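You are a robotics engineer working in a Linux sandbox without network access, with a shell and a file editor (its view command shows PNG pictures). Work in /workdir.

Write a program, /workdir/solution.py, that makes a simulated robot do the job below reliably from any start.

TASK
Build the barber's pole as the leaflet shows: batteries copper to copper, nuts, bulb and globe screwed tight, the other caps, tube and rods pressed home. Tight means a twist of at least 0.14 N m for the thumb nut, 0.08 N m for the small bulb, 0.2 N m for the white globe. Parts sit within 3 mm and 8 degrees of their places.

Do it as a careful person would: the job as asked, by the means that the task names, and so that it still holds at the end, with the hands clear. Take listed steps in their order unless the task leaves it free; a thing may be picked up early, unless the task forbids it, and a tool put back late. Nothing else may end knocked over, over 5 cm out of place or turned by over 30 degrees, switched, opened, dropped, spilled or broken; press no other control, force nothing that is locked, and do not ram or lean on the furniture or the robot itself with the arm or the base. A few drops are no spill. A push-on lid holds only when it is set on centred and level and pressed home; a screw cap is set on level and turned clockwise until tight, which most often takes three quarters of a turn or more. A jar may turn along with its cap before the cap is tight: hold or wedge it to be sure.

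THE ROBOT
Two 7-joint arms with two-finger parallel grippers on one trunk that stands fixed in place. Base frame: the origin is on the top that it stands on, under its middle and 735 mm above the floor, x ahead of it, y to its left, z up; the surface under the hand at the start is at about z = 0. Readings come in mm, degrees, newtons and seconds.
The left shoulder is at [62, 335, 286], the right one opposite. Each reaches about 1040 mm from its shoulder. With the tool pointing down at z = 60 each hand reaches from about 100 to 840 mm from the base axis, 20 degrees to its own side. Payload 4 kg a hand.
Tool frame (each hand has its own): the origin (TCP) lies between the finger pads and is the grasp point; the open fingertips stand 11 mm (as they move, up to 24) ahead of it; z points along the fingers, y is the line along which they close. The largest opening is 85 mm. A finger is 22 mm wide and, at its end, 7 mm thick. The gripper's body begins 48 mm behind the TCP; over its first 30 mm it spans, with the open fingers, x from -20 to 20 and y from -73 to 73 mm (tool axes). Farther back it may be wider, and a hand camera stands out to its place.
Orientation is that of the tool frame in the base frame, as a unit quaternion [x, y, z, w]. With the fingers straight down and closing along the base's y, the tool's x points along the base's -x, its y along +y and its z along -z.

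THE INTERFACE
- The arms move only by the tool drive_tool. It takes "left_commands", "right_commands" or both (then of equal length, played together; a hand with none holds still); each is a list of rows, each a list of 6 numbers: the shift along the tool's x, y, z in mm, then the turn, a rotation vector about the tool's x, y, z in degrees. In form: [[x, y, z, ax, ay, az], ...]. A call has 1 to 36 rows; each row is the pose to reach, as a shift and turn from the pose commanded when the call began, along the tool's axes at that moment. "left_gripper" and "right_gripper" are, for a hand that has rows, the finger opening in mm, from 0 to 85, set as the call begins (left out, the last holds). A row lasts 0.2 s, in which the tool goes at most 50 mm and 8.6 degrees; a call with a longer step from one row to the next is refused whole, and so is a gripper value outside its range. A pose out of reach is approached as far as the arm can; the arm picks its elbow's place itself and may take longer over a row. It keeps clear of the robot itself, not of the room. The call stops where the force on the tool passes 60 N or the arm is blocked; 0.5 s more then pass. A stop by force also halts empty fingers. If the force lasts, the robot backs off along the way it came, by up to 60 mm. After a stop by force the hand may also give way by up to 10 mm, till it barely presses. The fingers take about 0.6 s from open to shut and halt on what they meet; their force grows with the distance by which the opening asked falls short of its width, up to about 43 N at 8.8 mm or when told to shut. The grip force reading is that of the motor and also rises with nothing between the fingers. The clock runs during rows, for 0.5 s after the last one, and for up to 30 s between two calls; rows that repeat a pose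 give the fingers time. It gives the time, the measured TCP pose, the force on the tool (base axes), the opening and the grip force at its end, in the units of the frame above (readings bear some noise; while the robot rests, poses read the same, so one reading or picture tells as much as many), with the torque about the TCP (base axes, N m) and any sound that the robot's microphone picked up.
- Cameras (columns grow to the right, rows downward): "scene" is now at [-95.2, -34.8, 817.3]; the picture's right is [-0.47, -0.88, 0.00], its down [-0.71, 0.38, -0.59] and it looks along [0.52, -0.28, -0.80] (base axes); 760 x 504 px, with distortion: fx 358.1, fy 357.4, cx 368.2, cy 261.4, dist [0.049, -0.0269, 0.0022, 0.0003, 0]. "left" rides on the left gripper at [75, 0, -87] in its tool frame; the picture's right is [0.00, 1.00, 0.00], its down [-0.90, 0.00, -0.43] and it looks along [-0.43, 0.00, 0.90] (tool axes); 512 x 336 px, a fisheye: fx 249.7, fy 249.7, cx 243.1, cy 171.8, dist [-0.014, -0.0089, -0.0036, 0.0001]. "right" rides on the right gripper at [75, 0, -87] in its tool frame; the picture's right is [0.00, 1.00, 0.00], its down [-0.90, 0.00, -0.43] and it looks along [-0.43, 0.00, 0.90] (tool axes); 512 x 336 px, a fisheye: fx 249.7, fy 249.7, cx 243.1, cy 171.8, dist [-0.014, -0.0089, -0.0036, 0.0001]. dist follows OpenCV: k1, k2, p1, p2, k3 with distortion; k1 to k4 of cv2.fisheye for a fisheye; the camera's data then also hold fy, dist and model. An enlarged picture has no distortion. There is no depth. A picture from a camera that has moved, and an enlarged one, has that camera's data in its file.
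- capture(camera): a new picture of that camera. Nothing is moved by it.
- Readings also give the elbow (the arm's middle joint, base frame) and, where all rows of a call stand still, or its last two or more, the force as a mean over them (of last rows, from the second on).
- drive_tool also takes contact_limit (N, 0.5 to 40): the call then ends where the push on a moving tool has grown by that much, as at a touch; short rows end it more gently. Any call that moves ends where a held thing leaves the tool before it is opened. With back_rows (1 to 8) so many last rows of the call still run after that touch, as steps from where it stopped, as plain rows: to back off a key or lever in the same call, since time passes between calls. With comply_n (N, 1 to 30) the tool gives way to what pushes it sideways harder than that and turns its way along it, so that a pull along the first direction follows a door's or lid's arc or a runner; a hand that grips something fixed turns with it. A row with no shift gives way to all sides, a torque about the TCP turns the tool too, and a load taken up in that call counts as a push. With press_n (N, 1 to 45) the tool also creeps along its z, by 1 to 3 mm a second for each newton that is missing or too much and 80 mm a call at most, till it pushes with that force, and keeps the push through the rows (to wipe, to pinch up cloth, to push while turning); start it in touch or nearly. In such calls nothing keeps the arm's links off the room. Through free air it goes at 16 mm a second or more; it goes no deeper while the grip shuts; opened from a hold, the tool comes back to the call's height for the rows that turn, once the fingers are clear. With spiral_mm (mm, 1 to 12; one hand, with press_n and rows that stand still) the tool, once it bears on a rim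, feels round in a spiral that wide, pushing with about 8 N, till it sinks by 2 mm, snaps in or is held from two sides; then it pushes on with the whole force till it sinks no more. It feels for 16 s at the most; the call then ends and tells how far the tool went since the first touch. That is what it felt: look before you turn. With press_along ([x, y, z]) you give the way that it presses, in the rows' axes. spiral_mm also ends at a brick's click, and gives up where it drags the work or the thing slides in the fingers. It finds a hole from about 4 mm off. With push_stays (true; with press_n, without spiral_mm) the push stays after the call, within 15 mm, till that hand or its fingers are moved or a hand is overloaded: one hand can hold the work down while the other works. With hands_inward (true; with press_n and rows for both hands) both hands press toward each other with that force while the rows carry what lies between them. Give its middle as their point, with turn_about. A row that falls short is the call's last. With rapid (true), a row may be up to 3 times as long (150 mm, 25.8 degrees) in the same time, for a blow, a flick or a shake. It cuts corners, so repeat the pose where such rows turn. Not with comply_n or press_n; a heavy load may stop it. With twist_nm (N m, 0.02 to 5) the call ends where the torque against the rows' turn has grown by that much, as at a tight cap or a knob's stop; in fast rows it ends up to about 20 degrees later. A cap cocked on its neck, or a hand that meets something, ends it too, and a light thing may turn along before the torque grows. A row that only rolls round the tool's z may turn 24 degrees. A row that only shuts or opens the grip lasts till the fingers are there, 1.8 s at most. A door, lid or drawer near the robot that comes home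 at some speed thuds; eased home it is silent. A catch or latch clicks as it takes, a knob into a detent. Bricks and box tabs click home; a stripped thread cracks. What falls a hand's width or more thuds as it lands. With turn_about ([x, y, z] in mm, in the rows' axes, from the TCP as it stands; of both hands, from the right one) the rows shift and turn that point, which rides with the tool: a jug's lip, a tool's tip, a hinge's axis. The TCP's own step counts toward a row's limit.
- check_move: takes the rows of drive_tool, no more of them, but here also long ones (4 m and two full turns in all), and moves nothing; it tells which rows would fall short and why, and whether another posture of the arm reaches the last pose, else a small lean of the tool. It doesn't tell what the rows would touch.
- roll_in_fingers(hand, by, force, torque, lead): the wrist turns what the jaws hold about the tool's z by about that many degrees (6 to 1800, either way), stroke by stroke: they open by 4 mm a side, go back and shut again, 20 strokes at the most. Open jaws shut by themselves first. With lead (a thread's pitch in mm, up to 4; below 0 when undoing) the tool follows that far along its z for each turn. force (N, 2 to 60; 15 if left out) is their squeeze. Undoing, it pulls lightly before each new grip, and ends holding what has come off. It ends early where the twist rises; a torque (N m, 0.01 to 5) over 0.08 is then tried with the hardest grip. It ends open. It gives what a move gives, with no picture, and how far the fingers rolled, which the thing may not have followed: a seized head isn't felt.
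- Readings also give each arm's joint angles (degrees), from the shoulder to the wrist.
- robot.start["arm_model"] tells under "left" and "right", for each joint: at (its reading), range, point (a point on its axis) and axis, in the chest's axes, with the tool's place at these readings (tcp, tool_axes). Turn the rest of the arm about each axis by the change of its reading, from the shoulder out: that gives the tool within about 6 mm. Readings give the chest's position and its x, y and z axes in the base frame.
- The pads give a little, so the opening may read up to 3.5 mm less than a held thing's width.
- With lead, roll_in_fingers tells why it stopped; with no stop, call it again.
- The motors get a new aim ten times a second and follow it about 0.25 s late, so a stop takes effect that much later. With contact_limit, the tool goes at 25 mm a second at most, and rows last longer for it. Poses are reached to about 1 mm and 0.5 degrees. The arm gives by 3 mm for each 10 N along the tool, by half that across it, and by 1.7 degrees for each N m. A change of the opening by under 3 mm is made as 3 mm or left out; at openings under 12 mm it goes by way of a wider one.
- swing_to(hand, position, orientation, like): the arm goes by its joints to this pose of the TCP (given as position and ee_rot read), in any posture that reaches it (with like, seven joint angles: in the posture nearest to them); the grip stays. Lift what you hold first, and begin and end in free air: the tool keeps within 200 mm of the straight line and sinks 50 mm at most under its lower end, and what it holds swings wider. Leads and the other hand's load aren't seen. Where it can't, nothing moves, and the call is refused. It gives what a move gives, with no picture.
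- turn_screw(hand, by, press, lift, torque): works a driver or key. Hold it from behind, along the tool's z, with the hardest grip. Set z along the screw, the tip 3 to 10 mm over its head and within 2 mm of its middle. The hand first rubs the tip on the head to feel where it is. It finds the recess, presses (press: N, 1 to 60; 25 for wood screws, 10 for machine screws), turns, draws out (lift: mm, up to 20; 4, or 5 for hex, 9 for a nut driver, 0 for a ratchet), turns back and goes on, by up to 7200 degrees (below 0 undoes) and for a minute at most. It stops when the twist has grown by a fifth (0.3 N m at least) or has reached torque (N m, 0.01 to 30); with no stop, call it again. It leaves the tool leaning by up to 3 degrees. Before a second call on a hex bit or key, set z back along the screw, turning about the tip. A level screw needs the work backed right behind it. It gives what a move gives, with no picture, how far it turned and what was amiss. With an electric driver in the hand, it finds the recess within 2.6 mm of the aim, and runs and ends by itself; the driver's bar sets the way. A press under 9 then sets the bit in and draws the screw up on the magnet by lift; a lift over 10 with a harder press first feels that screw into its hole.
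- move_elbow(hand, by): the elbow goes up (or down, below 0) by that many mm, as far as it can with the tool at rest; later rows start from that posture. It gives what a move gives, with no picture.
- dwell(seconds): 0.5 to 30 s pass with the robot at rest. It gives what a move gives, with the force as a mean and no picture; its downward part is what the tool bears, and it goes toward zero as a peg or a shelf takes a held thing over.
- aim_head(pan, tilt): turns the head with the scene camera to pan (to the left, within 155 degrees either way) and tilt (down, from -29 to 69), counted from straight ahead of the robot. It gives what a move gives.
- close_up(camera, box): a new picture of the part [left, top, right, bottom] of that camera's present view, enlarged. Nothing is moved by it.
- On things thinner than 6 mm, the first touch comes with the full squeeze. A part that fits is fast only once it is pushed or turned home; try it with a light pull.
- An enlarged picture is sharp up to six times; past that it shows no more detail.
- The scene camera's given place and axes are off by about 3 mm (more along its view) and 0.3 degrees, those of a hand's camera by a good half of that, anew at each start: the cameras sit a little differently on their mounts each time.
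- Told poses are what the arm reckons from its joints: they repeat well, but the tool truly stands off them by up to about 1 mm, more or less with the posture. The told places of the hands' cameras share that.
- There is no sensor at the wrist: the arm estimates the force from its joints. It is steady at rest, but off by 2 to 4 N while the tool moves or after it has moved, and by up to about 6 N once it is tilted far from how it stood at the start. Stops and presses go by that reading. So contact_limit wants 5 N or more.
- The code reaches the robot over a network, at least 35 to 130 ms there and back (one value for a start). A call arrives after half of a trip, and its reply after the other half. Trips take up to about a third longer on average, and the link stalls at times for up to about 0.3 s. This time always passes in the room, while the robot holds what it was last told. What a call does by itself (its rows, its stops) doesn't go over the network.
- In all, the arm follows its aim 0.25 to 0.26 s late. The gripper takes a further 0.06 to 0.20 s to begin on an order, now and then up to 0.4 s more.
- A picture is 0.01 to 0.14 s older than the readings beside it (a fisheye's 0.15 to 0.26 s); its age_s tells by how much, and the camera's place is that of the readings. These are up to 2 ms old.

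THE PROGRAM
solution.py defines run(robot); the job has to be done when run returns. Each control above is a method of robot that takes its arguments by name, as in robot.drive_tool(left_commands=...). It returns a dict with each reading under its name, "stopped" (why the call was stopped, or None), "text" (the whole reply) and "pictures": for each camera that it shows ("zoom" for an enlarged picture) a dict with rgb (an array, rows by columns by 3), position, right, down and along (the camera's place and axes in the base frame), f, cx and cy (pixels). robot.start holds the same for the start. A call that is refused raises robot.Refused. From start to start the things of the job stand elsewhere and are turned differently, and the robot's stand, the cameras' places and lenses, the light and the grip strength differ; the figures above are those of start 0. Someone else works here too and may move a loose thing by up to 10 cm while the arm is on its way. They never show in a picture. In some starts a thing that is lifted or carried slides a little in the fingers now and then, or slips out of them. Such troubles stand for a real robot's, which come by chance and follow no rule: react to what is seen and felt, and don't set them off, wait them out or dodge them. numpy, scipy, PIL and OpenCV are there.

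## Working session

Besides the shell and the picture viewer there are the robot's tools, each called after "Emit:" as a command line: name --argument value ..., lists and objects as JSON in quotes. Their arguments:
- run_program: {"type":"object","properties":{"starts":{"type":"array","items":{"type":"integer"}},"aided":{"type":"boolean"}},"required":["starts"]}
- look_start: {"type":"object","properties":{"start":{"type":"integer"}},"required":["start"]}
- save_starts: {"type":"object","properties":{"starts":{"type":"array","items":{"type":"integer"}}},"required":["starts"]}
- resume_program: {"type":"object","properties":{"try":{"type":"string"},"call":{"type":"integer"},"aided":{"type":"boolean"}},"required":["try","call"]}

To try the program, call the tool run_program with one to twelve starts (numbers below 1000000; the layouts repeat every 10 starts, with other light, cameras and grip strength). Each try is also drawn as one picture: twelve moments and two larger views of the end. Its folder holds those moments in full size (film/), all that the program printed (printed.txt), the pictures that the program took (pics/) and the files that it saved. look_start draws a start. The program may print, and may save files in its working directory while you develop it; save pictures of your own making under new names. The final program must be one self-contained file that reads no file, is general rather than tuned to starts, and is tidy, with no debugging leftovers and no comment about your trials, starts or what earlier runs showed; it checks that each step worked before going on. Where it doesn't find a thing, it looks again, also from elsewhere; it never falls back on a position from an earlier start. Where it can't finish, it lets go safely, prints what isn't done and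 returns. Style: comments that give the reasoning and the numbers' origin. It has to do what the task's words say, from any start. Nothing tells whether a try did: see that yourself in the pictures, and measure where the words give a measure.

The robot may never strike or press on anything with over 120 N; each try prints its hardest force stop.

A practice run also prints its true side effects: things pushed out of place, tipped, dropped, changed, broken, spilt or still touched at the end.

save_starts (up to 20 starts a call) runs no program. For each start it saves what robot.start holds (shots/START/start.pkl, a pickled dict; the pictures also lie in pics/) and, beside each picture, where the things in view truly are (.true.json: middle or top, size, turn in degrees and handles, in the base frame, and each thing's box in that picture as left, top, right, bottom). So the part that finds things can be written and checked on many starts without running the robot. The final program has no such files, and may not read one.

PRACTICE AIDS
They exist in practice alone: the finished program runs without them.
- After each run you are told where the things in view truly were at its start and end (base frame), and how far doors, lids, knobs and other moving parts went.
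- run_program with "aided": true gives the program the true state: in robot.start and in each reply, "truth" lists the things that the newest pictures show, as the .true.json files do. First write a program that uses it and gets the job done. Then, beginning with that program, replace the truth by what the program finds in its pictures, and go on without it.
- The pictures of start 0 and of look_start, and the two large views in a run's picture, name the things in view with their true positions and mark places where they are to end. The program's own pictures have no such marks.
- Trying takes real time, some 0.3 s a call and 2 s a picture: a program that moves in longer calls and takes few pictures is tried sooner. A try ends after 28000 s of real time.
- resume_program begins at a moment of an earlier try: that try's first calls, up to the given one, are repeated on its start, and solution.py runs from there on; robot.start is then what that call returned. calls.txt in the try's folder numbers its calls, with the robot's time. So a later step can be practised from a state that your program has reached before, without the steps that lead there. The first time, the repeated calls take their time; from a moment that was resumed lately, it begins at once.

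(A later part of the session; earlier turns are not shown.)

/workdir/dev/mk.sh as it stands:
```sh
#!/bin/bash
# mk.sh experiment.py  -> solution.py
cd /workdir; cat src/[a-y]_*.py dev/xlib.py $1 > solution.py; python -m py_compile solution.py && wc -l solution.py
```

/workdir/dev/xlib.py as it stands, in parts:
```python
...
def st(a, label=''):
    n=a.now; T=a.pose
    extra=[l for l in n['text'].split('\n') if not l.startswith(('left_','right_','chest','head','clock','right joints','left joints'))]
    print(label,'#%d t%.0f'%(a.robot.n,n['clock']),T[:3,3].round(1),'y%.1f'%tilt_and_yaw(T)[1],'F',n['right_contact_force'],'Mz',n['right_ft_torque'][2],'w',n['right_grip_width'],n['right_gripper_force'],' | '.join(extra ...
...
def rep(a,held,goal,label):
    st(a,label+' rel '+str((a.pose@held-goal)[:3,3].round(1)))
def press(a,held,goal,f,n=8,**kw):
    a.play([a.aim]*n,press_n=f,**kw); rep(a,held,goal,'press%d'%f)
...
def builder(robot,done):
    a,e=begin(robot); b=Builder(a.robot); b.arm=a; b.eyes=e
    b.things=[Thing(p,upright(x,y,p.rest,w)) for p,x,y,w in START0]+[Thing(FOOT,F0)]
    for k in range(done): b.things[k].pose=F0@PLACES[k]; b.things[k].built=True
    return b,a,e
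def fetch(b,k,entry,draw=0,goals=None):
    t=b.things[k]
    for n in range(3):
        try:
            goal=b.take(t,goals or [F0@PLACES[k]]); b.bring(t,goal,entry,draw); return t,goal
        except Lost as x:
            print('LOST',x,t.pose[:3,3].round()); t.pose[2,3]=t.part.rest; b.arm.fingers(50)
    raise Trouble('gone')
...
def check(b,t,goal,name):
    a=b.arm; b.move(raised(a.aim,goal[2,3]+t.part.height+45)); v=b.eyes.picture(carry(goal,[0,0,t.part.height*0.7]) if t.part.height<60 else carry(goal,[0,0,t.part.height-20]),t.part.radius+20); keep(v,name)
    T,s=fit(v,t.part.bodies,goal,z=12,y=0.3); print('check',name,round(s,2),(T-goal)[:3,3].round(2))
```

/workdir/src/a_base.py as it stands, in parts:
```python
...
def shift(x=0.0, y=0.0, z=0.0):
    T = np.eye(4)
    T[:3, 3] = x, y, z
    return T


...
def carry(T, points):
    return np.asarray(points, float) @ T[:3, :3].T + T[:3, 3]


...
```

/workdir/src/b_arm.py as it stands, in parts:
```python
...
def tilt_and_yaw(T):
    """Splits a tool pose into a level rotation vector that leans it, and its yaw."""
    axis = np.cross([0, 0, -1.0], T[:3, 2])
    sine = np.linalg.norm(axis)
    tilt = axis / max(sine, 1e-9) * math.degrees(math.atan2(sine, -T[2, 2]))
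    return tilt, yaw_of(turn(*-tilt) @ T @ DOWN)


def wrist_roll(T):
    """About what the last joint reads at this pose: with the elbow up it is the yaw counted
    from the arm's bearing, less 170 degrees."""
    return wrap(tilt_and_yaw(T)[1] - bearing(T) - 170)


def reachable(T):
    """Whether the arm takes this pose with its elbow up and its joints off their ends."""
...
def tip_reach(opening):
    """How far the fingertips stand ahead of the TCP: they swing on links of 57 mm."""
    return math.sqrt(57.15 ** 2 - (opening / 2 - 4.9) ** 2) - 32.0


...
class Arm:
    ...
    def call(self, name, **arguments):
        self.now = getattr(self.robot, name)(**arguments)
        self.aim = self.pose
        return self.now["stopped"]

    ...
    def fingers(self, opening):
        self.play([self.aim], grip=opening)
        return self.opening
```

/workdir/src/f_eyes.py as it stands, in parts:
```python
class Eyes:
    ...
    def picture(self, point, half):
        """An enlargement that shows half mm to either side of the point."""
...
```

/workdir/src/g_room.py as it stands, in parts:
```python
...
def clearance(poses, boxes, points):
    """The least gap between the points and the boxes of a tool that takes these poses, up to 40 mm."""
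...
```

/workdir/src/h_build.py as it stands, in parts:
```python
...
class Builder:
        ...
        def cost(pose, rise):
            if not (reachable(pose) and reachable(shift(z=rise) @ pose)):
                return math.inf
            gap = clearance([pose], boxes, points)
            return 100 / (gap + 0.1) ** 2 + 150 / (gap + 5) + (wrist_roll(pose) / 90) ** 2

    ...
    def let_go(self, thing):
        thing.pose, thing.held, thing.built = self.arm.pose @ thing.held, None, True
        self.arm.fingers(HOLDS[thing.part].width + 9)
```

```bash
cd /workdir && cat src/h_build.py dev/xlib.py x/e6.py
```

```text
# ----------------------------------------------------------------------------- building

class Lost(Trouble):
    """The part has left the fingers."""


def raised(pose, z):
    return shift(z=max(z - pose[2, 3], 0)) @ pose


class Builder:
    def __init__(self, robot):
        self.arm = Arm(robot)
        self.eyes = Eyes(self.arm)
        self.things = []

    # ---- moving about

    def obstacles(self, *but):
        return np.vstack([carry(thing.pose, thing.part.cloud) for thing in self.things
                          if thing.held is None and thing not in but])

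    def move(self, *goals, **options):
        stopped = self.arm.go(*goals, **options)
        for thing in self.things:
            if thing.held is not None:
                thing.pose = self.arm.pose @ thing.held
                if self.arm.opening < HOLDS[thing.part].width - 5 or "left the tool" in (stopped or ""):
                    thing.held = None
                    raise Lost(f"{thing} slipped out of the fingers")
        if stopped and "contact_limit" not in options:
            raise Trouble("the arm was stopped: " + stopped)
        return stopped

    def travel(self, goal, grip=None):
        """Up, across and down, as low as leaves 16 mm to everything: what slips then has no far fall."""
        start, points = self.arm.aim, self.obstacles()
        boxes = hand_boxes(self.arm.opening) + (hand_boxes(grip) if grip else [])
        for thing in self.things:
            if thing.held is not None:
                cloud = carry(thing.held, thing.part.cloud)
                boxes.append((cloud.min(axis=0), cloud.max(axis=0)))
        enough = min(16, clearance([goal], boxes, points) - 0.5)
        for z in min(start[2, 3], goal[2, 3]) + np.arange(0, 450, 12):
            way = raised(start, z), raised(goal, z)
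            if clearance(line(*way, 12), boxes, points) >= enough:
                break
        if way[0][2, 3] > start[2, 3] and grip:
            self.move(way[0])
        self.move(*way, goal, grip=grip)

    # ---- looking

    def look_down(self, point, distance, half, yaw):
        """A picture from straight over the point, at about this distance and yaw."""
        points, boxes = self.obstacles(), hand_boxes(max(self.arm.opening, 50))
        options = sorted(itertools.product(range(0, 240, 30), (0, 12, -12, 25), range(-180, 180, 15)),
                         key=lambda option: option[0] + 2 * abs(option[1]) + abs(option[2]) / 2)
        for higher, lean, turned in options:
            pose = camera_at(point + [0, 0, distance + higher], yaw + turned, lean)
            if reachable(pose) and clearance([pose], boxes, points) > 20:
                self.travel(pose, grip=50 if self.arm.opening < 30 else None)
                return self.eyes.picture(point, half)
        raise Trouble("the camera cannot get over a place")

    def locate(self, thing, yaw):
        part = thing.part
        view = self.look_down(thing.pose[:3, 3] * [1, 1, 0] + [0, 0, part.level], 175 + part.radius, part.radius + 22, yaw)
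        found = search(view, part, thing.pose[:2, 3], 18)
        log('locate', thing, [(round(s, 2), T[:2, 3].round(1).tolist(), round(yaw_of(T), 1)) for s, T in found[:2]])
        thing.pose = found[0][1]

    # ---- taking

    def plan(self, thing, goals):
        """The best pair of tool poses: one that takes the thing, one that has it at one of the goals."""
        part, hold = thing.part, HOLDS[thing.part]
        points, boxes = self.obstacles(thing), hand_boxes(hold.open, hold.width) + hand_boxes(hold.width, hold.width)
        anyway = range(0, 360, 15)
        if part.period == 0:
            goals = [goal @ turn(z=yaw) for goal in goals for yaw in anyway]
        roll, best = wrist_roll(self.arm.aim), (math.inf, None, None)

        def cost(pose, rise):
            if not (reachable(pose) and reachable(shift(z=rise) @ pose)):
                return math.inf
            gap = clearance([pose], boxes, points)
            return 100 / (gap + 0.1) ** 2 + 150 / (gap + 5) + (wrist_roll(pose) / 90) ** 2

        for lean in (0, 8, -8, 16, -16, 24, -24):
            if best[0] < 3 * abs(lean):
                break
            # Leaning lowers one corner of the fingertips, which are 22 mm wide.
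            tips = shift(z=hold.tips + 11 * abs(math.sin(math.radians(lean))))
            tool = DOWN @ turn(y=lean) @ shift(z=-tip_reach(hold.width))
            grips = [tips @ turn(z=yaw) @ tool for yaw in hold.yaws or anyway]
            takes = [(cost(thing.pose @ grip, 100), grip) for grip in grips]
            puts = {}
            for taking, grip in takes:
                key = 0 if part.period == 0 else id(grip)
                if key not in puts:
                    puts[key] = [(cost(goal @ grip, 40), goal @ grip) for goal in goals]
                first = wrist_roll(thing.pose @ grip)
                for putting, put in puts[key]:
                    total = taking + putting + 3 * abs(lean) + (abs(first - roll) + abs(wrist_roll(put) - first)) / 30
                    if total < best[0]:
                        best = total, thing.pose @ grip, put
        if best[0] > 400:
            raise Trouble(f"the hand cannot get at {thing}")
        return best[1:]

    def take(self, thing, goals):
        """Picks the thing up.  Returns the goal to which it can be brought as it is held."""
        arm, part, hold = self.arm, thing.part, HOLDS[thing.part]
        self.locate(thing, tilt_and_yaw(self.plan(thing, goals)[0])[1])
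        grasp, put = self.plan(thing, goals)
        self.travel(shift(z=part.height - hold.tips + 18) @ grasp, grip=hold.open)
        if self.move(grasp, step=8, contact_limit=8):
            raise Trouble(f"the fingers met something on their way down to {thing}")
        arm.fingers(hold.shut)
        st(arm, 'shut')
        if abs(arm.opening - hold.width) > 3.5:
            arm.fingers(hold.open)
            raise Trouble(f"the fingers did not get hold of {thing}")
        held = inv(arm.pose) @ thing.pose
        held[1, 3] -= carry(held, [0, 0, hold.tips + 8])[1]     # the fingers have centred it
        thing.held = held
        thing.seen = self.in_hand(thing)
        return put @ inv(grasp) @ thing.pose

    def in_hand(self, thing):
        tool, part = self.arm.pose, thing.part
        view = self.eyes.picture(carry(tool @ thing.held, [0, 0, HOLDS[part].tips + 5]), min(part.radius + 16, 70))
        U, s = fit(view, part.bodies, tool @ thing.held, frame=tool, y=1, z=8)
        V, t = fit(view, part.bodies, tool @ thing.held, frame=tool @ shift(z=15), x=3, y=1, z=8, ay=5)
        D = inv(tool) @ V @ inv(thing.held)
        log('  in hand %.2f' % s, (inv(tool) @ U - thing.held)[:3, 3].round(2), '%.2f' % t, (carry(D, [0, 0, 15]) - [0, 0, 15]).round(2), rotvec(D).round(1))
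        return inv(tool) @ U

    # ---- putting

    def over(self, thing, goal):
        """How high the thing in the hand still stands over its goal."""
        return (self.arm.pose @ thing.held)[2, 3] - goal[2, 3]

    def bring(self, thing, goal, entry, draw=0):
        """Brings the thing over its goal, and lowers it till it bears."""
        arm = self.arm
        self.move(shift(z=draw + 20) @ arm.aim, step=20)
        tool = goal @ inv(thing.held)
        self.travel(shift(z=entry + 14) @ tool)
        self.in_hand(thing)
        self.move(shift(z=entry + 3) @ tool)
        self.move(shift(z=-2) @ tool, step=2, contact_limit=6)
        rep(arm, thing.held, goal, 'touch')

    def let_go(self, thing):
        thing.pose, thing.held, thing.built = self.arm.pose @ thing.held, None, True
        self.arm.fingers(HOLDS[thing.part].width + 9)


import pickle, json, time
class Counted:
    def __init__(s, robot): s._r=robot; s.n=0; s.start=robot.start; s.Refused=robot.Refused
    def __getattr__(s, k):
        f=getattr(s._r,k)
        def g(**kw):
            r=f(**kw); s.n+=1; return r
        return g
def st(a, label=''):
    n=a.now; T=a.pose
    extra=[l for l in n['text'].split('\n') if not l.startswith(('left_','right_','chest','head','clock','right joints','left joints'))]
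    print(label,'#%d t%.0f'%(a.robot.n,n['clock']),T[:3,3].round(1),'y%.1f'%tilt_and_yaw(T)[1],'F',n['right_contact_force'],'Mz',n['right_ft_torque'][2],'w',n['right_grip_width'],n['right_gripper_force'],' | '.join(extra).replace('the force on the tool changed by as much as was asked; the commanded pose now lies on the row\'s line, as far along as the tool got','TOUCH'))
def up(a,z): a.go(shift(z=z-a.pose[2,3])@a.pose)
def keep(v,name):
    pickle.dump(dict(position=v.told[:3,3], right=v.told[:3,0], down=v.told[:3,1], along=v.told[:3,2], f=v.focal, cx=v.centre[0], cy=v.centre[1], rgb=v.rgb),open(name+'.pkl','wb'))
M0=moving(0.8,-1.4,0.2,-0.12,0.15,0.08)
F0=upright(446.86,-245.65,0,136.54)
def begin(robot):
    robot=Counted(robot); a=Arm(robot)
    if 'right' not in robot.start.get('pictures',{}):
        robot.start['pictures']={'right':dict(cx=243.1,cy=171.8,f=249.7,rgb=np.zeros((336,512,3)))}
    e=Eyes(a); e.mount=M0
    return a,e
def over(a,G,z,grip=None):
    hi=shift(z=z-G[2,3])@G
    a.go(shift(z=max(0,z-a.pose[2,3]))@a.pose,hi,grip=grip)
def look(a,e,part,c,yaw,z,dist=190,radius=15,lean=0):
    P=np.array([c[0],c[1],part.level]); G=camera_at(P+[0,0,dist],yaw,lean)
    over(a,G,max(z,G[2,3])); 
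    if z>G[2,3]: a.go(G)
    a.play([a.aim]); v=e.picture(P,part.radius+radius)
    s,T=search(v,part,c,radius)[0]
    print('look',part.name,round(s,2),T[:3,3].round(2),round(yaw_of(T),2))
    return T
def pick(a,e,part,T,yaw,tipz,width,opening,shut=0,lean=None):
    G=upright(T[0,3],T[1,3],T[2,3]+tipz,yaw)@DOWN
    if lean is not None: G=shift(*G[:3,3])@turn(*lean)@turn(z=yaw)@DOWN
    G=G@shift(z=-tip_reach(width))
    H=shift(z=part.height-tipz+15)@G
    a.go(shift(z=a.pose[2,3]-H[2,3])@H,H,grip=opening)
    a.go(G,step=8,contact_limit=8); 
    a.fingers(shut); st(a,'shut')
    held=inv(a.pose)@T; held[1,3]-=carry(held,[0,0,tipz+8])[1]
    return held
def inhand(a,e,part,held,name=None):
    T=a.pose@held; c=np.array([0,0,part.level-part.rest])
    v=e.picture(carry(T,c),min(part.radius+14,70)); 
    if name: keep(v,name)
    U,s=fit(v,part.bodies,T,x=2.5,y=2.5,**({'az':4} if part.period else {}))
    print('  inhand',part.name,round(s,2),(inv(a.pose)@U-held)[:3,3].round(2),round(yaw_of(inv(T)@U),2))
    return held
def lower(a,e,part,held,goal,z,entry,beyond=2):
    G=goal@inv(held); over(a,G,z); H=shift(z=entry)@G
    a.go(shift(z=10)@H); e.picture(goal[:3,3]+[0,0,entry],60); a.go(H)
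    a.go(shift(z=-beyond)@G,step=2,contact_limit=6); rep(a,held,goal,'touch')
def rep(a,held,goal,label):
    st(a,label+' rel '+str((a.pose@held-goal)[:3,3].round(1)))
def press(a,held,goal,f,n=8,**kw):
    a.play([a.aim]*n,press_n=f,**kw); rep(a,held,goal,'press%d'%f)
def put(a,e,part,held,goal,z,entry,slack=2):
    lower(a,e,part,held,goal,z,entry)
    if (a.pose@held-goal)[2,3]>slack:
        a.play([a.aim]*3,press_n=12,spiral_mm=4); rep(a,held,goal,'spiral')
    return (a.pose@held-goal)[2,3]<slack
def log(*a): print(*a)
START0=[(BATTERY,655,-575,149),(BATTERY,681,-532,149),(MOTOR,655,-218,118),(COVER,574,-419,144),(NUT,643,-295,0),(NUT,695,-330,0),(KNOB,290,153,0),(DISC,753,-406,0),(DRUM,286,-301,0),(TUBE,218,-218,0),
 (ROD,197,-62,0),(ROD,179,-26,0),(ROD,162,10,0),(ROD,145,46,0),(PLATE,389,-68,138),(HOLDER,539,-96,0),(BULB,443,42,0),(GLOBE,305,45,0),(FINIAL,347,97,0),(SIGN,225,88,123)]
PLACES=[turn(z=180)@shift(0,BAY_Y,12),shift(0,BAY_Y,12),shift(z=12),shift(z=12),shift(-64,0,45),shift(64,0,45),shift(0,64,45),shift(z=46),shift(z=48),shift(z=45)]+[shift(x,y,45) for x,y in CORNERS]+[shift(z=198),shift(z=210),shift(z=231),shift(z=222),shift(z=283),shift(0,-64,45)]
def builder(robot,done):
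    a,e=begin(robot); b=Builder(a.robot); b.arm=a; b.eyes=e
    b.things=[Thing(p,upright(x,y,p.rest,w)) for p,x,y,w in START0]+[Thing(FOOT,F0)]
    for k in range(done): b.things[k].pose=F0@PLACES[k]; b.things[k].built=True
    return b,a,e
def fetch(b,k,entry,draw=0,goals=None):
    t=b.things[k]
    for n in range(3):
        try:
            goal=b.take(t,goals or [F0@PLACES[k]]); b.bring(t,goal,entry,draw); return t,goal
        except Lost as x:
            print('LOST',x,t.pose[:3,3].round()); t.pose[2,3]=t.part.rest; b.arm.fingers(50)
    raise Trouble('gone')
def spiral(b,t,goal,f=12,r=4):
    b.arm.play([b.arm.aim]*3,press_n=f,spiral_mm=r); rep(b.arm,t.held,goal,'spiral')
def check(b,t,goal,name):
    a=b.arm; b.move(raised(a.aim,goal[2,3]+t.part.height+45)); v=b.eyes.picture(carry(goal,[0,0,t.part.height*0.7]) if t.part.height<60 else carry(goal,[0,0,t.part.height-20]),t.part.radius+20); keep(v,name)
    T,s=fit(v,t.part.bodies,goal,z=12,y=0.3); print('check',name,round(s,2),(T-goal)[:3,3].round(2))
def run(robot):
    b,a,e=builder(robot,3)
    r=a.robot.check_move(right_commands=[[0,0,-50,0,0,0],[-700,0,-50,0,0,0]]); print({k:v for k,v in r.items() if not k.startswith(('left','right'))})
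    t,goal=fetch(b,3,47)
    if b.over(t,goal)>2: spiral(b,t,goal)
    if b.over(t,goal)>2: return
    press(a,t.held,goal,15); b.let_go(t); check(b,t,goal,'cover')
    t,goal=fetch(b,4,14); held=t.held
    e.picture(goal[:3,3]+[0,0,10],30)
    press(a,held,goal,8)
    print(a.now['right_joint angles'])
    for k in range(6):
        a.play([a.aim@turn(z=15*i) for i in (1,2)],press_n=6,twist_nm=0.2); rep(a,held,goal,'turn')
        if a.now['stopped']: break
    e.picture(goal[:3,3]+[0,0,10],30)
```

View /workdir/pics/leaf.png

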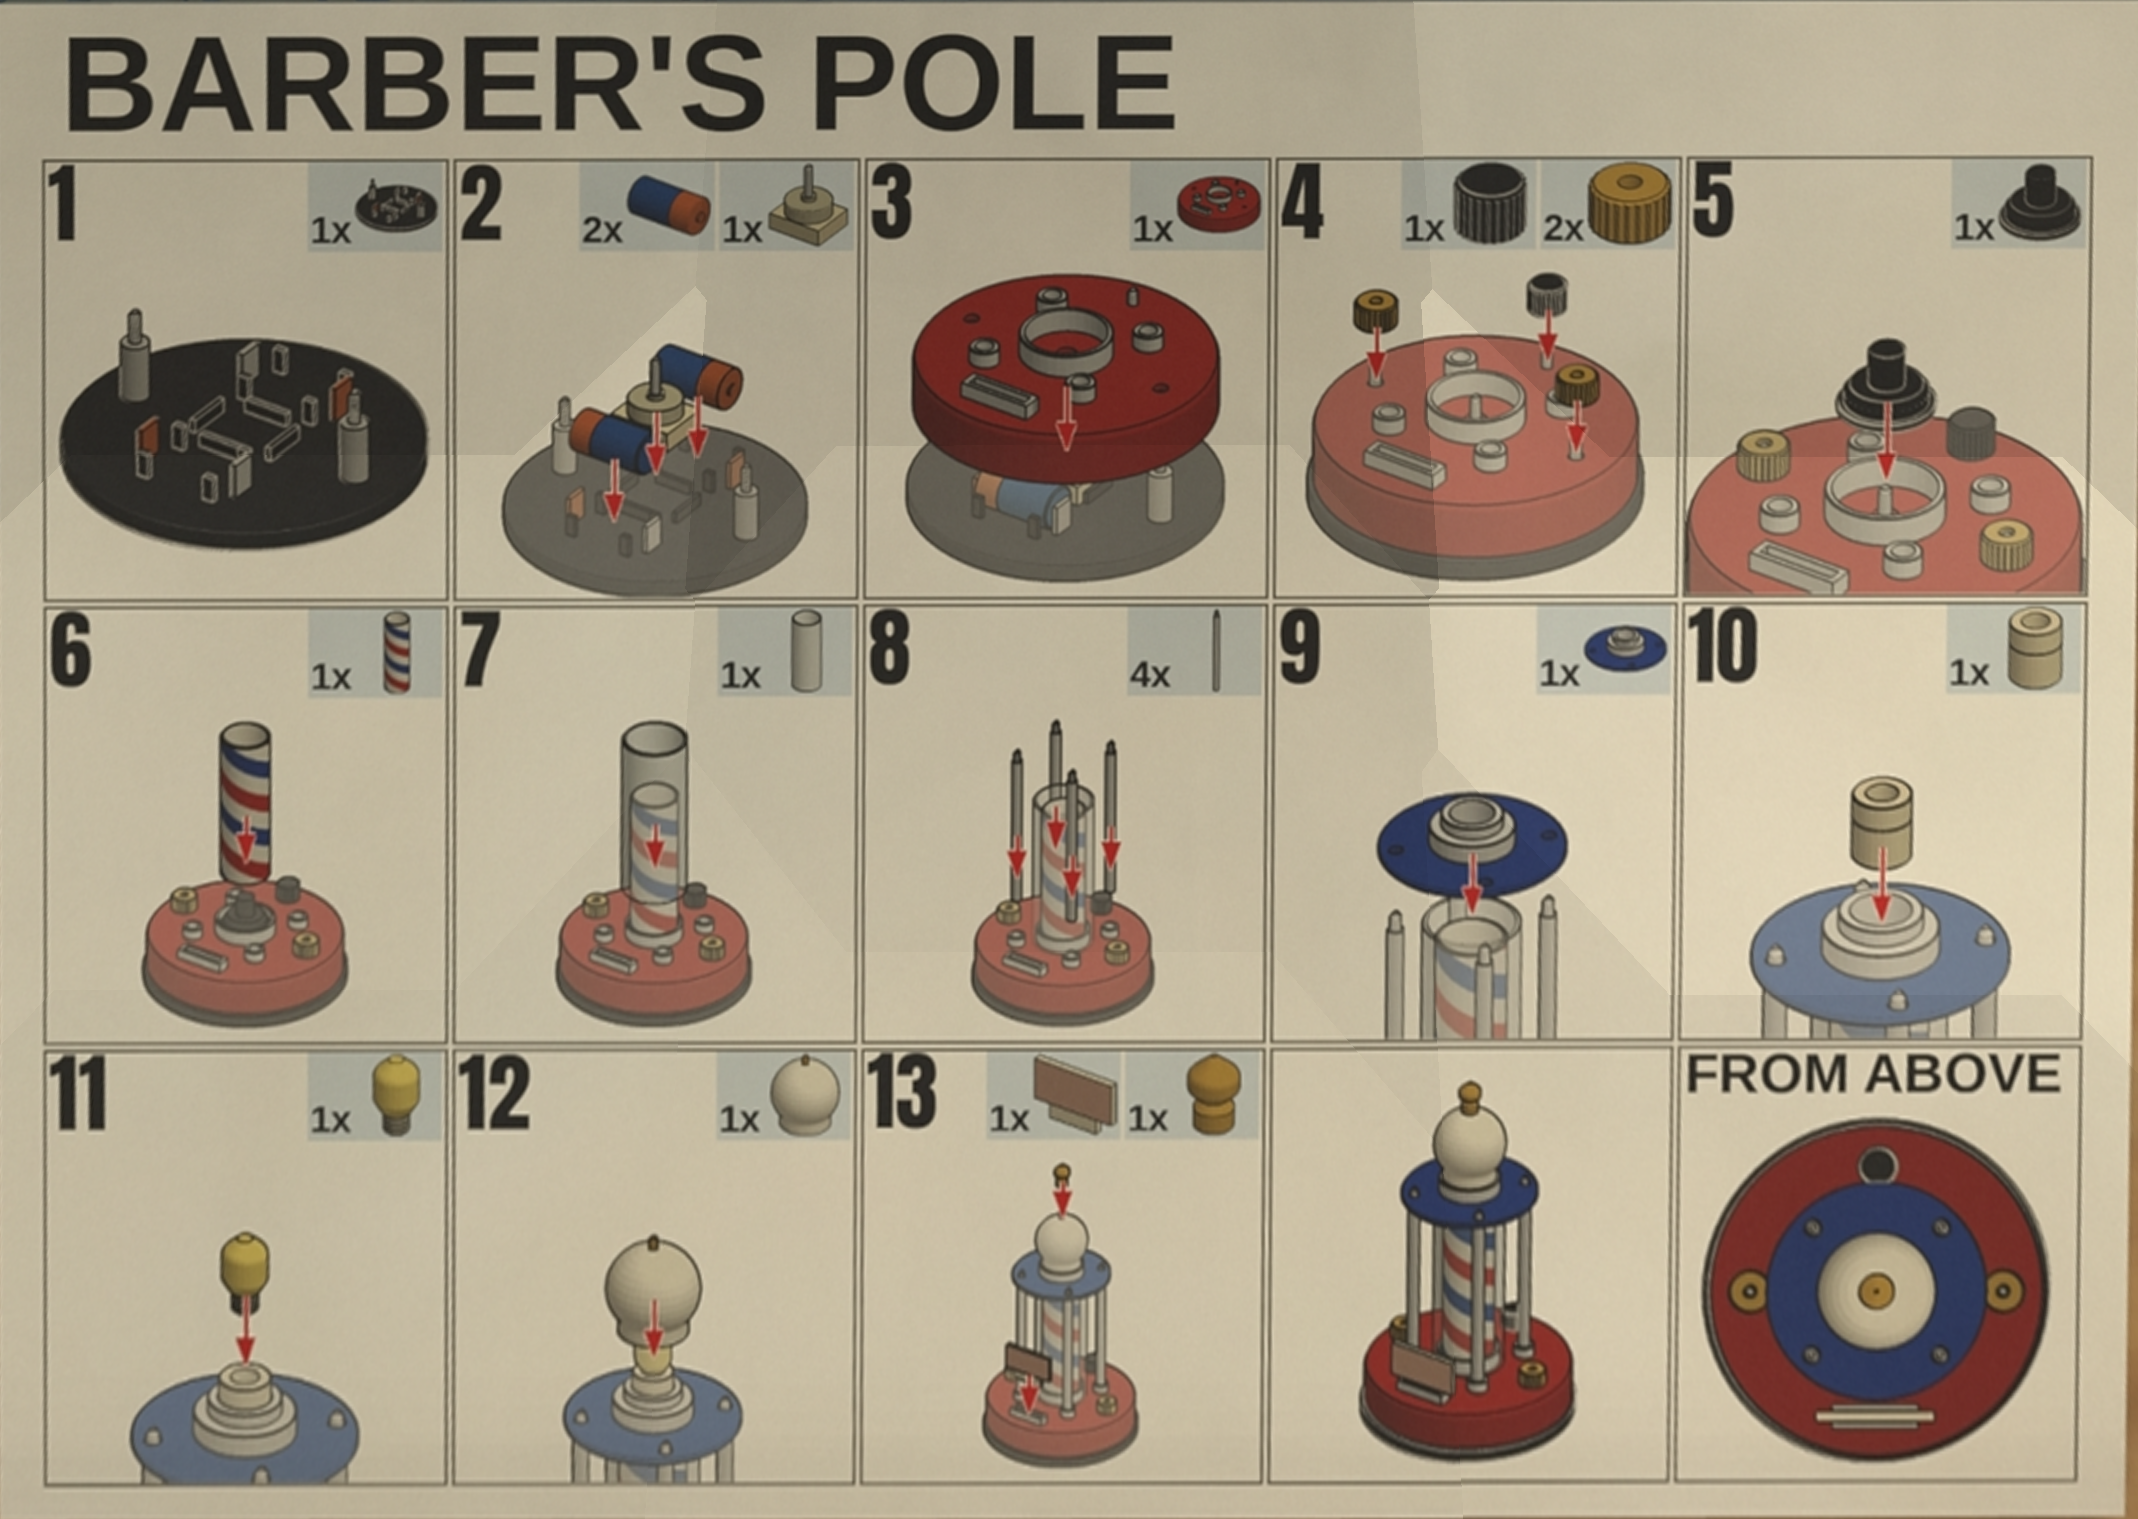

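View /workdir/start0/pics/000_scene.png

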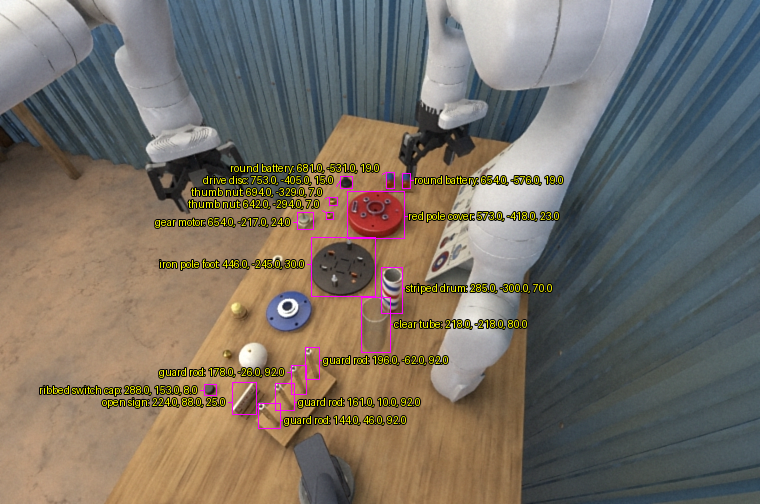

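```bash
cd /workdir && cat runs/017_start0/printed.txt | cut -c1-400; sed -n '85,116p' runs/017_start0/calls.txt | cut -c1-260
```

```text
{'stopped': None, 'text': 'every row is in reach', 'every row is in reach': '', 'pictures': {}}
locate the red cover [(0.65, [574.9, -419.2], 144.1)]
shut #6 t142 [ 575.  -419.2   55.6] y-125.8 F [0.7, -0.3, 3.1] Mz 0.06 w 52.1 42.7 
  in hand 0.65 [0.   0.71 0.51] 0.70 [0.16 0.71 0.38] [ 0.  -0.3  0. ]
  in hand 0.67 [0.   0.66 0.45] 0.71 [0.13 0.67 0.33] [-0.  -0.4  0. ]
touch rel [ 0.7 -0.3  1.4] #12 t154 [ 447.4 -245.6   69. ] y-133.2 F [-2.2, 0.3, -1.1] Mz 0.14 w 52.1 43.0 stopped in row 28 (right hand): TOUCH
press15 rel [1.4 0.3 0.9] #13 t156 [ 448.  -245.2   68.5] y-133.2 F [-4.0, 0.8, 13.1] Mz 0.28 w 52.1 43.5 
check cover 0.39 [ 0.29  0.31 -0.51]
locate the thumb nut [(0.38, [643.6, -295.0], 0.0)]
shut #21 t168 [ 639.8 -295.5   27.8] y179.9 F [-1.2, -1.6, 0.6] Mz 0.07 w 20.3 42.3 
  in hand 0.55 [-0.   -0.14  0.8 ] 0.67 [-1.43 -0.27  2.72] [-0.  5. -0.]
  in hand 0.60 [-0.    0.1   0.29] 0.66 [-1.43  0.05  2.22] [-0.   3.3  0. ]
touch rel [0.2 0.5 6.7] #27 t174 [ 489.8 -290.2   79.5] y-163.5 F [0.2, -1.7, 1.0] Mz 0.24 w 20.3 43.4 stopped in row 8 (right hand): TOUCH
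press8 rel [0.2 0.6 6.6] #29 t176 [ 489.8 -290.2   79.4] y-163.5 F [-3.3, -1.2, 7.9] Mz 0.23 w 20.3 42.5 
[-3.8, 31.3, -10.6, 115.6, 9.2, 25.5, 3.6]
turn rel [0.2 0.3 6.2] #30 t178 [ 489.9 -290.1   79. ] y167.1 F [-0.5, 1.0, 4.0] Mz 0.09 w 20.6 42.5 
turn rel [0.4 0.2 5.7] #31 t180 [ 490.1 -290.4   78.5] y136.8 F [-0.7, 1.6, 2.7] Mz 0.22 w 21.3 43.5 
turn rel [0.5 0.2 5.6] #32 t181 [ 490.1 -290.5   78.4] y106.8 F [-1.6, 2.7, 6.0] Mz 0.1 w 21.7 42.6 
turn rel [0.3 0.3 5.5] #33 t183 [ 489.8 -290.6   78.3] y76.7 F [-3.7, 0.8, 7.5] Mz 0.05 w 21.7 43.0 
turn rel [0.2 0.6 5.5] #34 t184 [ 489.5 -290.4   78.2] y46.5 F [-2.9, 0.7, 6.0] Mz 0.06 w 20.6 42.6 
turn rel [0.1 0.4 5. ] #35 t185 [ 489.3 -290.1   77.7] y16.7 F [-5.1, 2.1, 5.3] Mz 0.03 w 20.3 43.1 
85 140.4 s drive_tool
86 142.1 s drive_tool
87 142.1 s close_up
88 143.5 s drive_tool
89 146.2 s drive_tool
90 146.2 s close_up
91 147.5 s drive_tool
92 153.8 s drive_tool
93 156.0 s drive_tool
94 157.6 s drive_tool
95 158.5 s drive_tool
96 158.6 s close_up
97 161.7 s drive_tool
98 161.8 s close_up
99 164.5 s drive_tool
100 166.3 s drive_tool
101 167.5 s drive_tool
102 167.6 s close_up
103 168.7 s drive_tool
104 171.1 s drive_tool
105 171.2 s close_up
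106 172.1 s drive_tool
107 174.2 s drive_tool
108 174.3 s close_up
109 176.5 s drive_tool
110 177.8 s drive_tool
111 180.0 s drive_tool
112 181.3 s drive_tool
113 182.7 s drive_tool
114 184.1 s drive_tool
115 185.4 s drive_tool
116 185.5 s close_up
```

```bash
cd /workdir && python - <<'E'
import re
p='src/h_build.py'; s=open(p).read()
s=s.replace("""        def cost(pose, rise):
            if not (reachable(pose) and reachable(shift(z=rise) @ pose)):
                return math.inf
            gap = clearance([pose], boxes, points)
""","""        def cost(pose, rise):
            if not (reachable(pose) and reachable(shift(z=rise) @ pose)):
                return math.inf
            lowest = min(carry(pose, [[x, 0, tip_reach(hold.width)] for x in (-11, 11)])[:, 2])
            gap = clearance([pose], boxes, points[points[:, 2] > lowest - 1])
""")
open(p,'w').write(s)
E
cat > x/e7.py <<'E'
def run(robot):
    b,a,e=builder(robot,4)
    t,goal=fetch(b,4,14); held=t.held
    press(a,held,goal,6,n=4)
    print(a.now['right_joint angles'], tilt_and_yaw(a.pose))
    for k in range(6):
        room=wrist_roll(a.pose)+140
        n=int(min(room,120)//15)
        if n<2:
            a.fingers(29); a.call('drive_tool',right_commands=[[0,0,0,0,0,-20*i] for i in range(1,13)]); st(a,'back'); a.fingers(0); st(a,'regrip'); continue
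        a.call('drive_tool',right_commands=[[0,0,0,0,0,15*i] for i in range(1,n+1)],press_n=5,twist_nm=0.2); rep(a,held,goal,'turn%d'%(15*n))
        if a.now['stopped']: break
    e.picture(goal[:3,3]+[0,0,10],30)
    b.let_go(t); check(b,t,goal,'nut1')
    t,goal=fetch(b,5,14); held=t.held
    press(a,held,goal,6,n=4)
    print(a.now['right_joint angles'])
    a.call('roll_in_fingers',hand='right',by=1080,force=20,torque=0.2,lead=2); rep(a,held,goal,'roll'); print(a.now['right_joint angles'])
    t.held=None; t.pose=goal
    check(b,t,goal,'nut2')
E
dev/mk.sh x/e7.py
```

```text
1028 solution.py
```

Emit:
resume_program --try "017_start0" --call 96

```text
start 0: the program ran to its end; ended at 283 s after 46 calls; force stops 0; side effects: none; picture: runs/018_start0/film.png
truly, at the start (base frame, mm): iron pole foot middle [446.0, -245.0, 30.0], turned 137.0 degrees; gear motor middle [654.0, -217.0, 24.0], turned 118.0 degrees; round battery middle [654.0, -576.0, 19.0], turned 149.0 degrees; round battery middle [681.0, -531.0, 19.0], turned 149.0 degrees; red pole cover middle [573.0, -418.0, 23.0], turned 144.0 degrees; striped drum middle [285.0, -300.0, 70.0], turned 158.0 degrees; open sign middle [224.0, 88.0, 25.0], turned 123.0 degrees; thumb nut middle [642.0, -294.0, 7.0], turned 116.0 degrees; thumb nut middle [694.0, -329.0, 7.0], turned 99.0 degrees; ribbed switch cap middle [288.0, 153.0, 8.0], turned 136.0 degrees; drive disc middle [753.0, -405.0, 15.0], turned 135.0 degrees; clear tube middle [218.0, -218.0, 80.0], turned 130.0 degrees; guard rod middle [196.0, -62.0, 92.0], turned 116.0 degrees; guard rod middle [178.0, -26.0, 92.0], turned 116.0 degrees; guard rod middle [161.0, 10.0, 92.0], turned 116.0 degrees; guard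 rod middle [144.0, 46.0, 92.0], turned 116.0 degrees
truly, at the end (base frame, mm): iron pole foot middle [446.0, -245.0, 30.0], turned 137.0 degrees; gear motor middle [445.0, -245.0, 36.0], turned 137.0 degrees; red pole cover middle [447.0, -245.0, 37.0], turned 137.0 degrees; striped drum middle [285.0, -300.0, 70.0], turned 158.0 degrees; open sign middle [224.0, 88.0, 25.0], turned 123.0 degrees; thumb nut middle [492.0, -289.0, 58.0], turned -134.0 degrees; thumb nut middle [399.0, -201.0, 57.0], turned -46.0 degrees; ribbed switch cap middle [288.0, 153.0, 8.0], turned 136.0 degrees; drive disc middle [753.0, -405.0, 15.0], turned 135.0 degrees; clear tube middle [218.0, -218.0, 80.0], turned 130.0 degrees; guard rod middle [196.0, -62.0, 92.0], turned 116.0 degrees; guard rod middle [178.0, -26.0, 92.0], turned 116.0 degrees; guard rod middle [161.0, 10.0, 92.0], turned 116.0 degrees; guard rod middle [144.0, 46.0, 92.0], turned 116.0 degrees; blue crown middle [388.0, -67.0, 16.0], turned 138.0 degrees; lamp holder middle [537.0, -95.0, 16.0], turned 115.0 degrees
locate the thumb nut [(0.54, [643.5, -295.2], 0.0)]
shut #5 t167 [ 643.1 -295.4   26.7] y135.2 F [0.1, -3.1, -1.7] Mz 0.14 w 20.3 43.1 
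  in hand 0.59 [-0.   -0.64  0.52] 0.72 [-1.66 -0.74  2.4 ] [-0.   2.1  0. ]
  in hand 0.63 [-0.   -0.81  0.34] 0.73 [-1.51 -0.8   2.19] [0.  1.9 0. ]
touch rel [-0.2 -0.2  6.8] #11 t174 [ 493.  -289.8   78.5] y136.9 F [0.2, 0.1, 1.1] Mz 0.2 w 20.3 42.7 stopped in row 7 (right hand): TOUCH
press6 rel [-0.1 -0.2  6.8] #12 t175 [ 493.1 -289.8   78.5] y136.9 F [-2.2, -1.4, 5.6] Mz 0.22 w 20.3 42.3 
[9.2, 34.3, 5.8, 107.0, -4.8, 38.8, -43.9] (array([-0.14868626, -0.06454153, -0.        ]), 136.9292702521541)
turn90 rel [-1.4 -0.2  6.6] #13 t178 [ 492.1 -289.7   78.3] y46.7 F [-3.4, -1.2, 6.8] Mz 0.27 w 20.3 42.1 
back #15 t183 [ 493.9 -289.1   76.7] y-73.2 F [0.4, 1.3, 1.2] Mz 0.0 w 29.0 0.0 
regrip #16 t184 [ 492.6 -289.6   76.5] y-73.1 F [-1.7, -0.7, 1.9] Mz 0.1 w 21.7 42.6 
turn120 rel [-0.6  0.2  4.5] #17 t188 [ 492.6 -289.5   76.2] y166.8 F [-2.7, -0.8, 5.4] Mz 0.0 w 21.7 42.5 
turn120 rel [-0.1 -1.   4.3] #18 t191 [ 493.1 -290.6   76. ] y114.7 F [-0.2, -1.5, 1.2] Mz -0.06 w 20.3 42.9 stopped in row 4 (right hand): the torque grew by the amount asked; the commanded pose is now the measured one
check nut1 0.54 [-0.    0.14  5.08]
locate the thumb nut [(0.5, [695.5, -330.9], 0.0)]
shut #27 t202 [ 695.6 -331.2   27.2] y120.0 F [0.2, -1.2, 0.9] Mz 0.22 w 20.3 43.3 
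  in hand 0.59 [-0.   -0.67  0.33] 0.73 [-2.18 -0.97  2.83] [-0.   1.5 -0. ]
LOST the thumb nut slipped out of the fingers [ 695. -331.   23.]
locate the thumb nut [(0.5, [693.4, -331.2], 0.0)]
shut #36 t212 [ 692.8 -331.1   26.6] y119.9 F [0.1, -2.0, -1.3] Mz 0.16 w 20.3 43.0 
  in hand 0.59 [-0.   -0.87  0.46] 0.73 [-1.88 -1.12  2.59] [-0.   1.9 -0. ]
  in hand 0.63 [ 0.   -0.5   3.14] 0.70 [-0.75 -0.54  4.06] [0.  2.6 0. ]
touch rel [ 0.7 -0.  15. ] #42 t219 [ 400.8 -201.4   86.6] y136.4 F [0.3, -2.2, 1.3] Mz 0.16 w 20.3 42.6 stopped in row 4 (right hand): TOUCH
press6 rel [ 0.8 -0.  14.9] #43 t220 [ 400.9 -201.4   86.5] y136.4 F [-0.5, -2.7, 6.0] Mz 0.17 w 20.3 42.7 
[6.6, 29.0, -18.8, 119.2, 16.4, 34.2, -80.5]
roll rel [-1.9  0.6  7.8] #44 t281 [ 399.  -201.3   79.4] y-23.3 F [0.3, 0.3, 1.8] Mz -0.01 w 31.1 0.1 fingers rolled: 880.0 | strokes: 6
[60.4, 39.3, 58.6, 121.5, -47.9, 47.2, -174.8]
check nut2 0.48 [ 0.09 -0.31  3.02]
```

```bash
cd /workdir && ls runs/018_start0 runs/018_start0/pics | tr '\n' ' '; cat dev/mont.py; python dev/mont.py pics/m.png 3 512 $(ls runs/018_start0/pics/*zoom.png | tail -n 9)
```

```text
runs/018_start0: calls.txt film film.png nut1.pkl nut2.pkl pics printed.txt solution.py  runs/018_start0/pics: 125_zoom.json 125_zoom.png 127_zoom.json 127_zoom.png 132_zoom.json 132_zoom.png 135_zoom.json 135_zoom.png 147_zoom.json 147_zoom.png 151_zoom.json 151_zoom.png 153_zoom.json 153_zoom.png 157_zoom.json 157_zoom.png 163_zoom.json 163_zoom.png 167_zoom.json 167_zoom.png 171_zoom.json 171_zoom.png 178_zoom.json 178_zoom.png import sys
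from PIL import Image, ImageDraw
out=sys.argv[1]; cols=int(sys.argv[2]); fs=sys.argv[3:]
S=512
if fs[0].isdigit(): S=int(fs[0]); fs=fs[1:]
ims=[Image.open(f).convert('RGB') for f in fs]
ims=[im.resize((int(im.width*S/max(im.size)),int(im.height*S/max(im.size))),Image.LANCZOS) if max(im.size)!=S else im for im in ims]
w=max(i.width for i in ims); h=max(i.height for i in ims)
W=Image.new('RGB',(cols*w,((len(fs)+cols-1)//cols)*h))
for i,(f,im) in enumerate(zip(fs,ims)):
    ImageDraw.Draw(im).text((3,3),f.split('/')[-1],fill=(255,255,0)); W.paste(im,((i%cols)*w,(i//cols)*h))
W.save(out)
```

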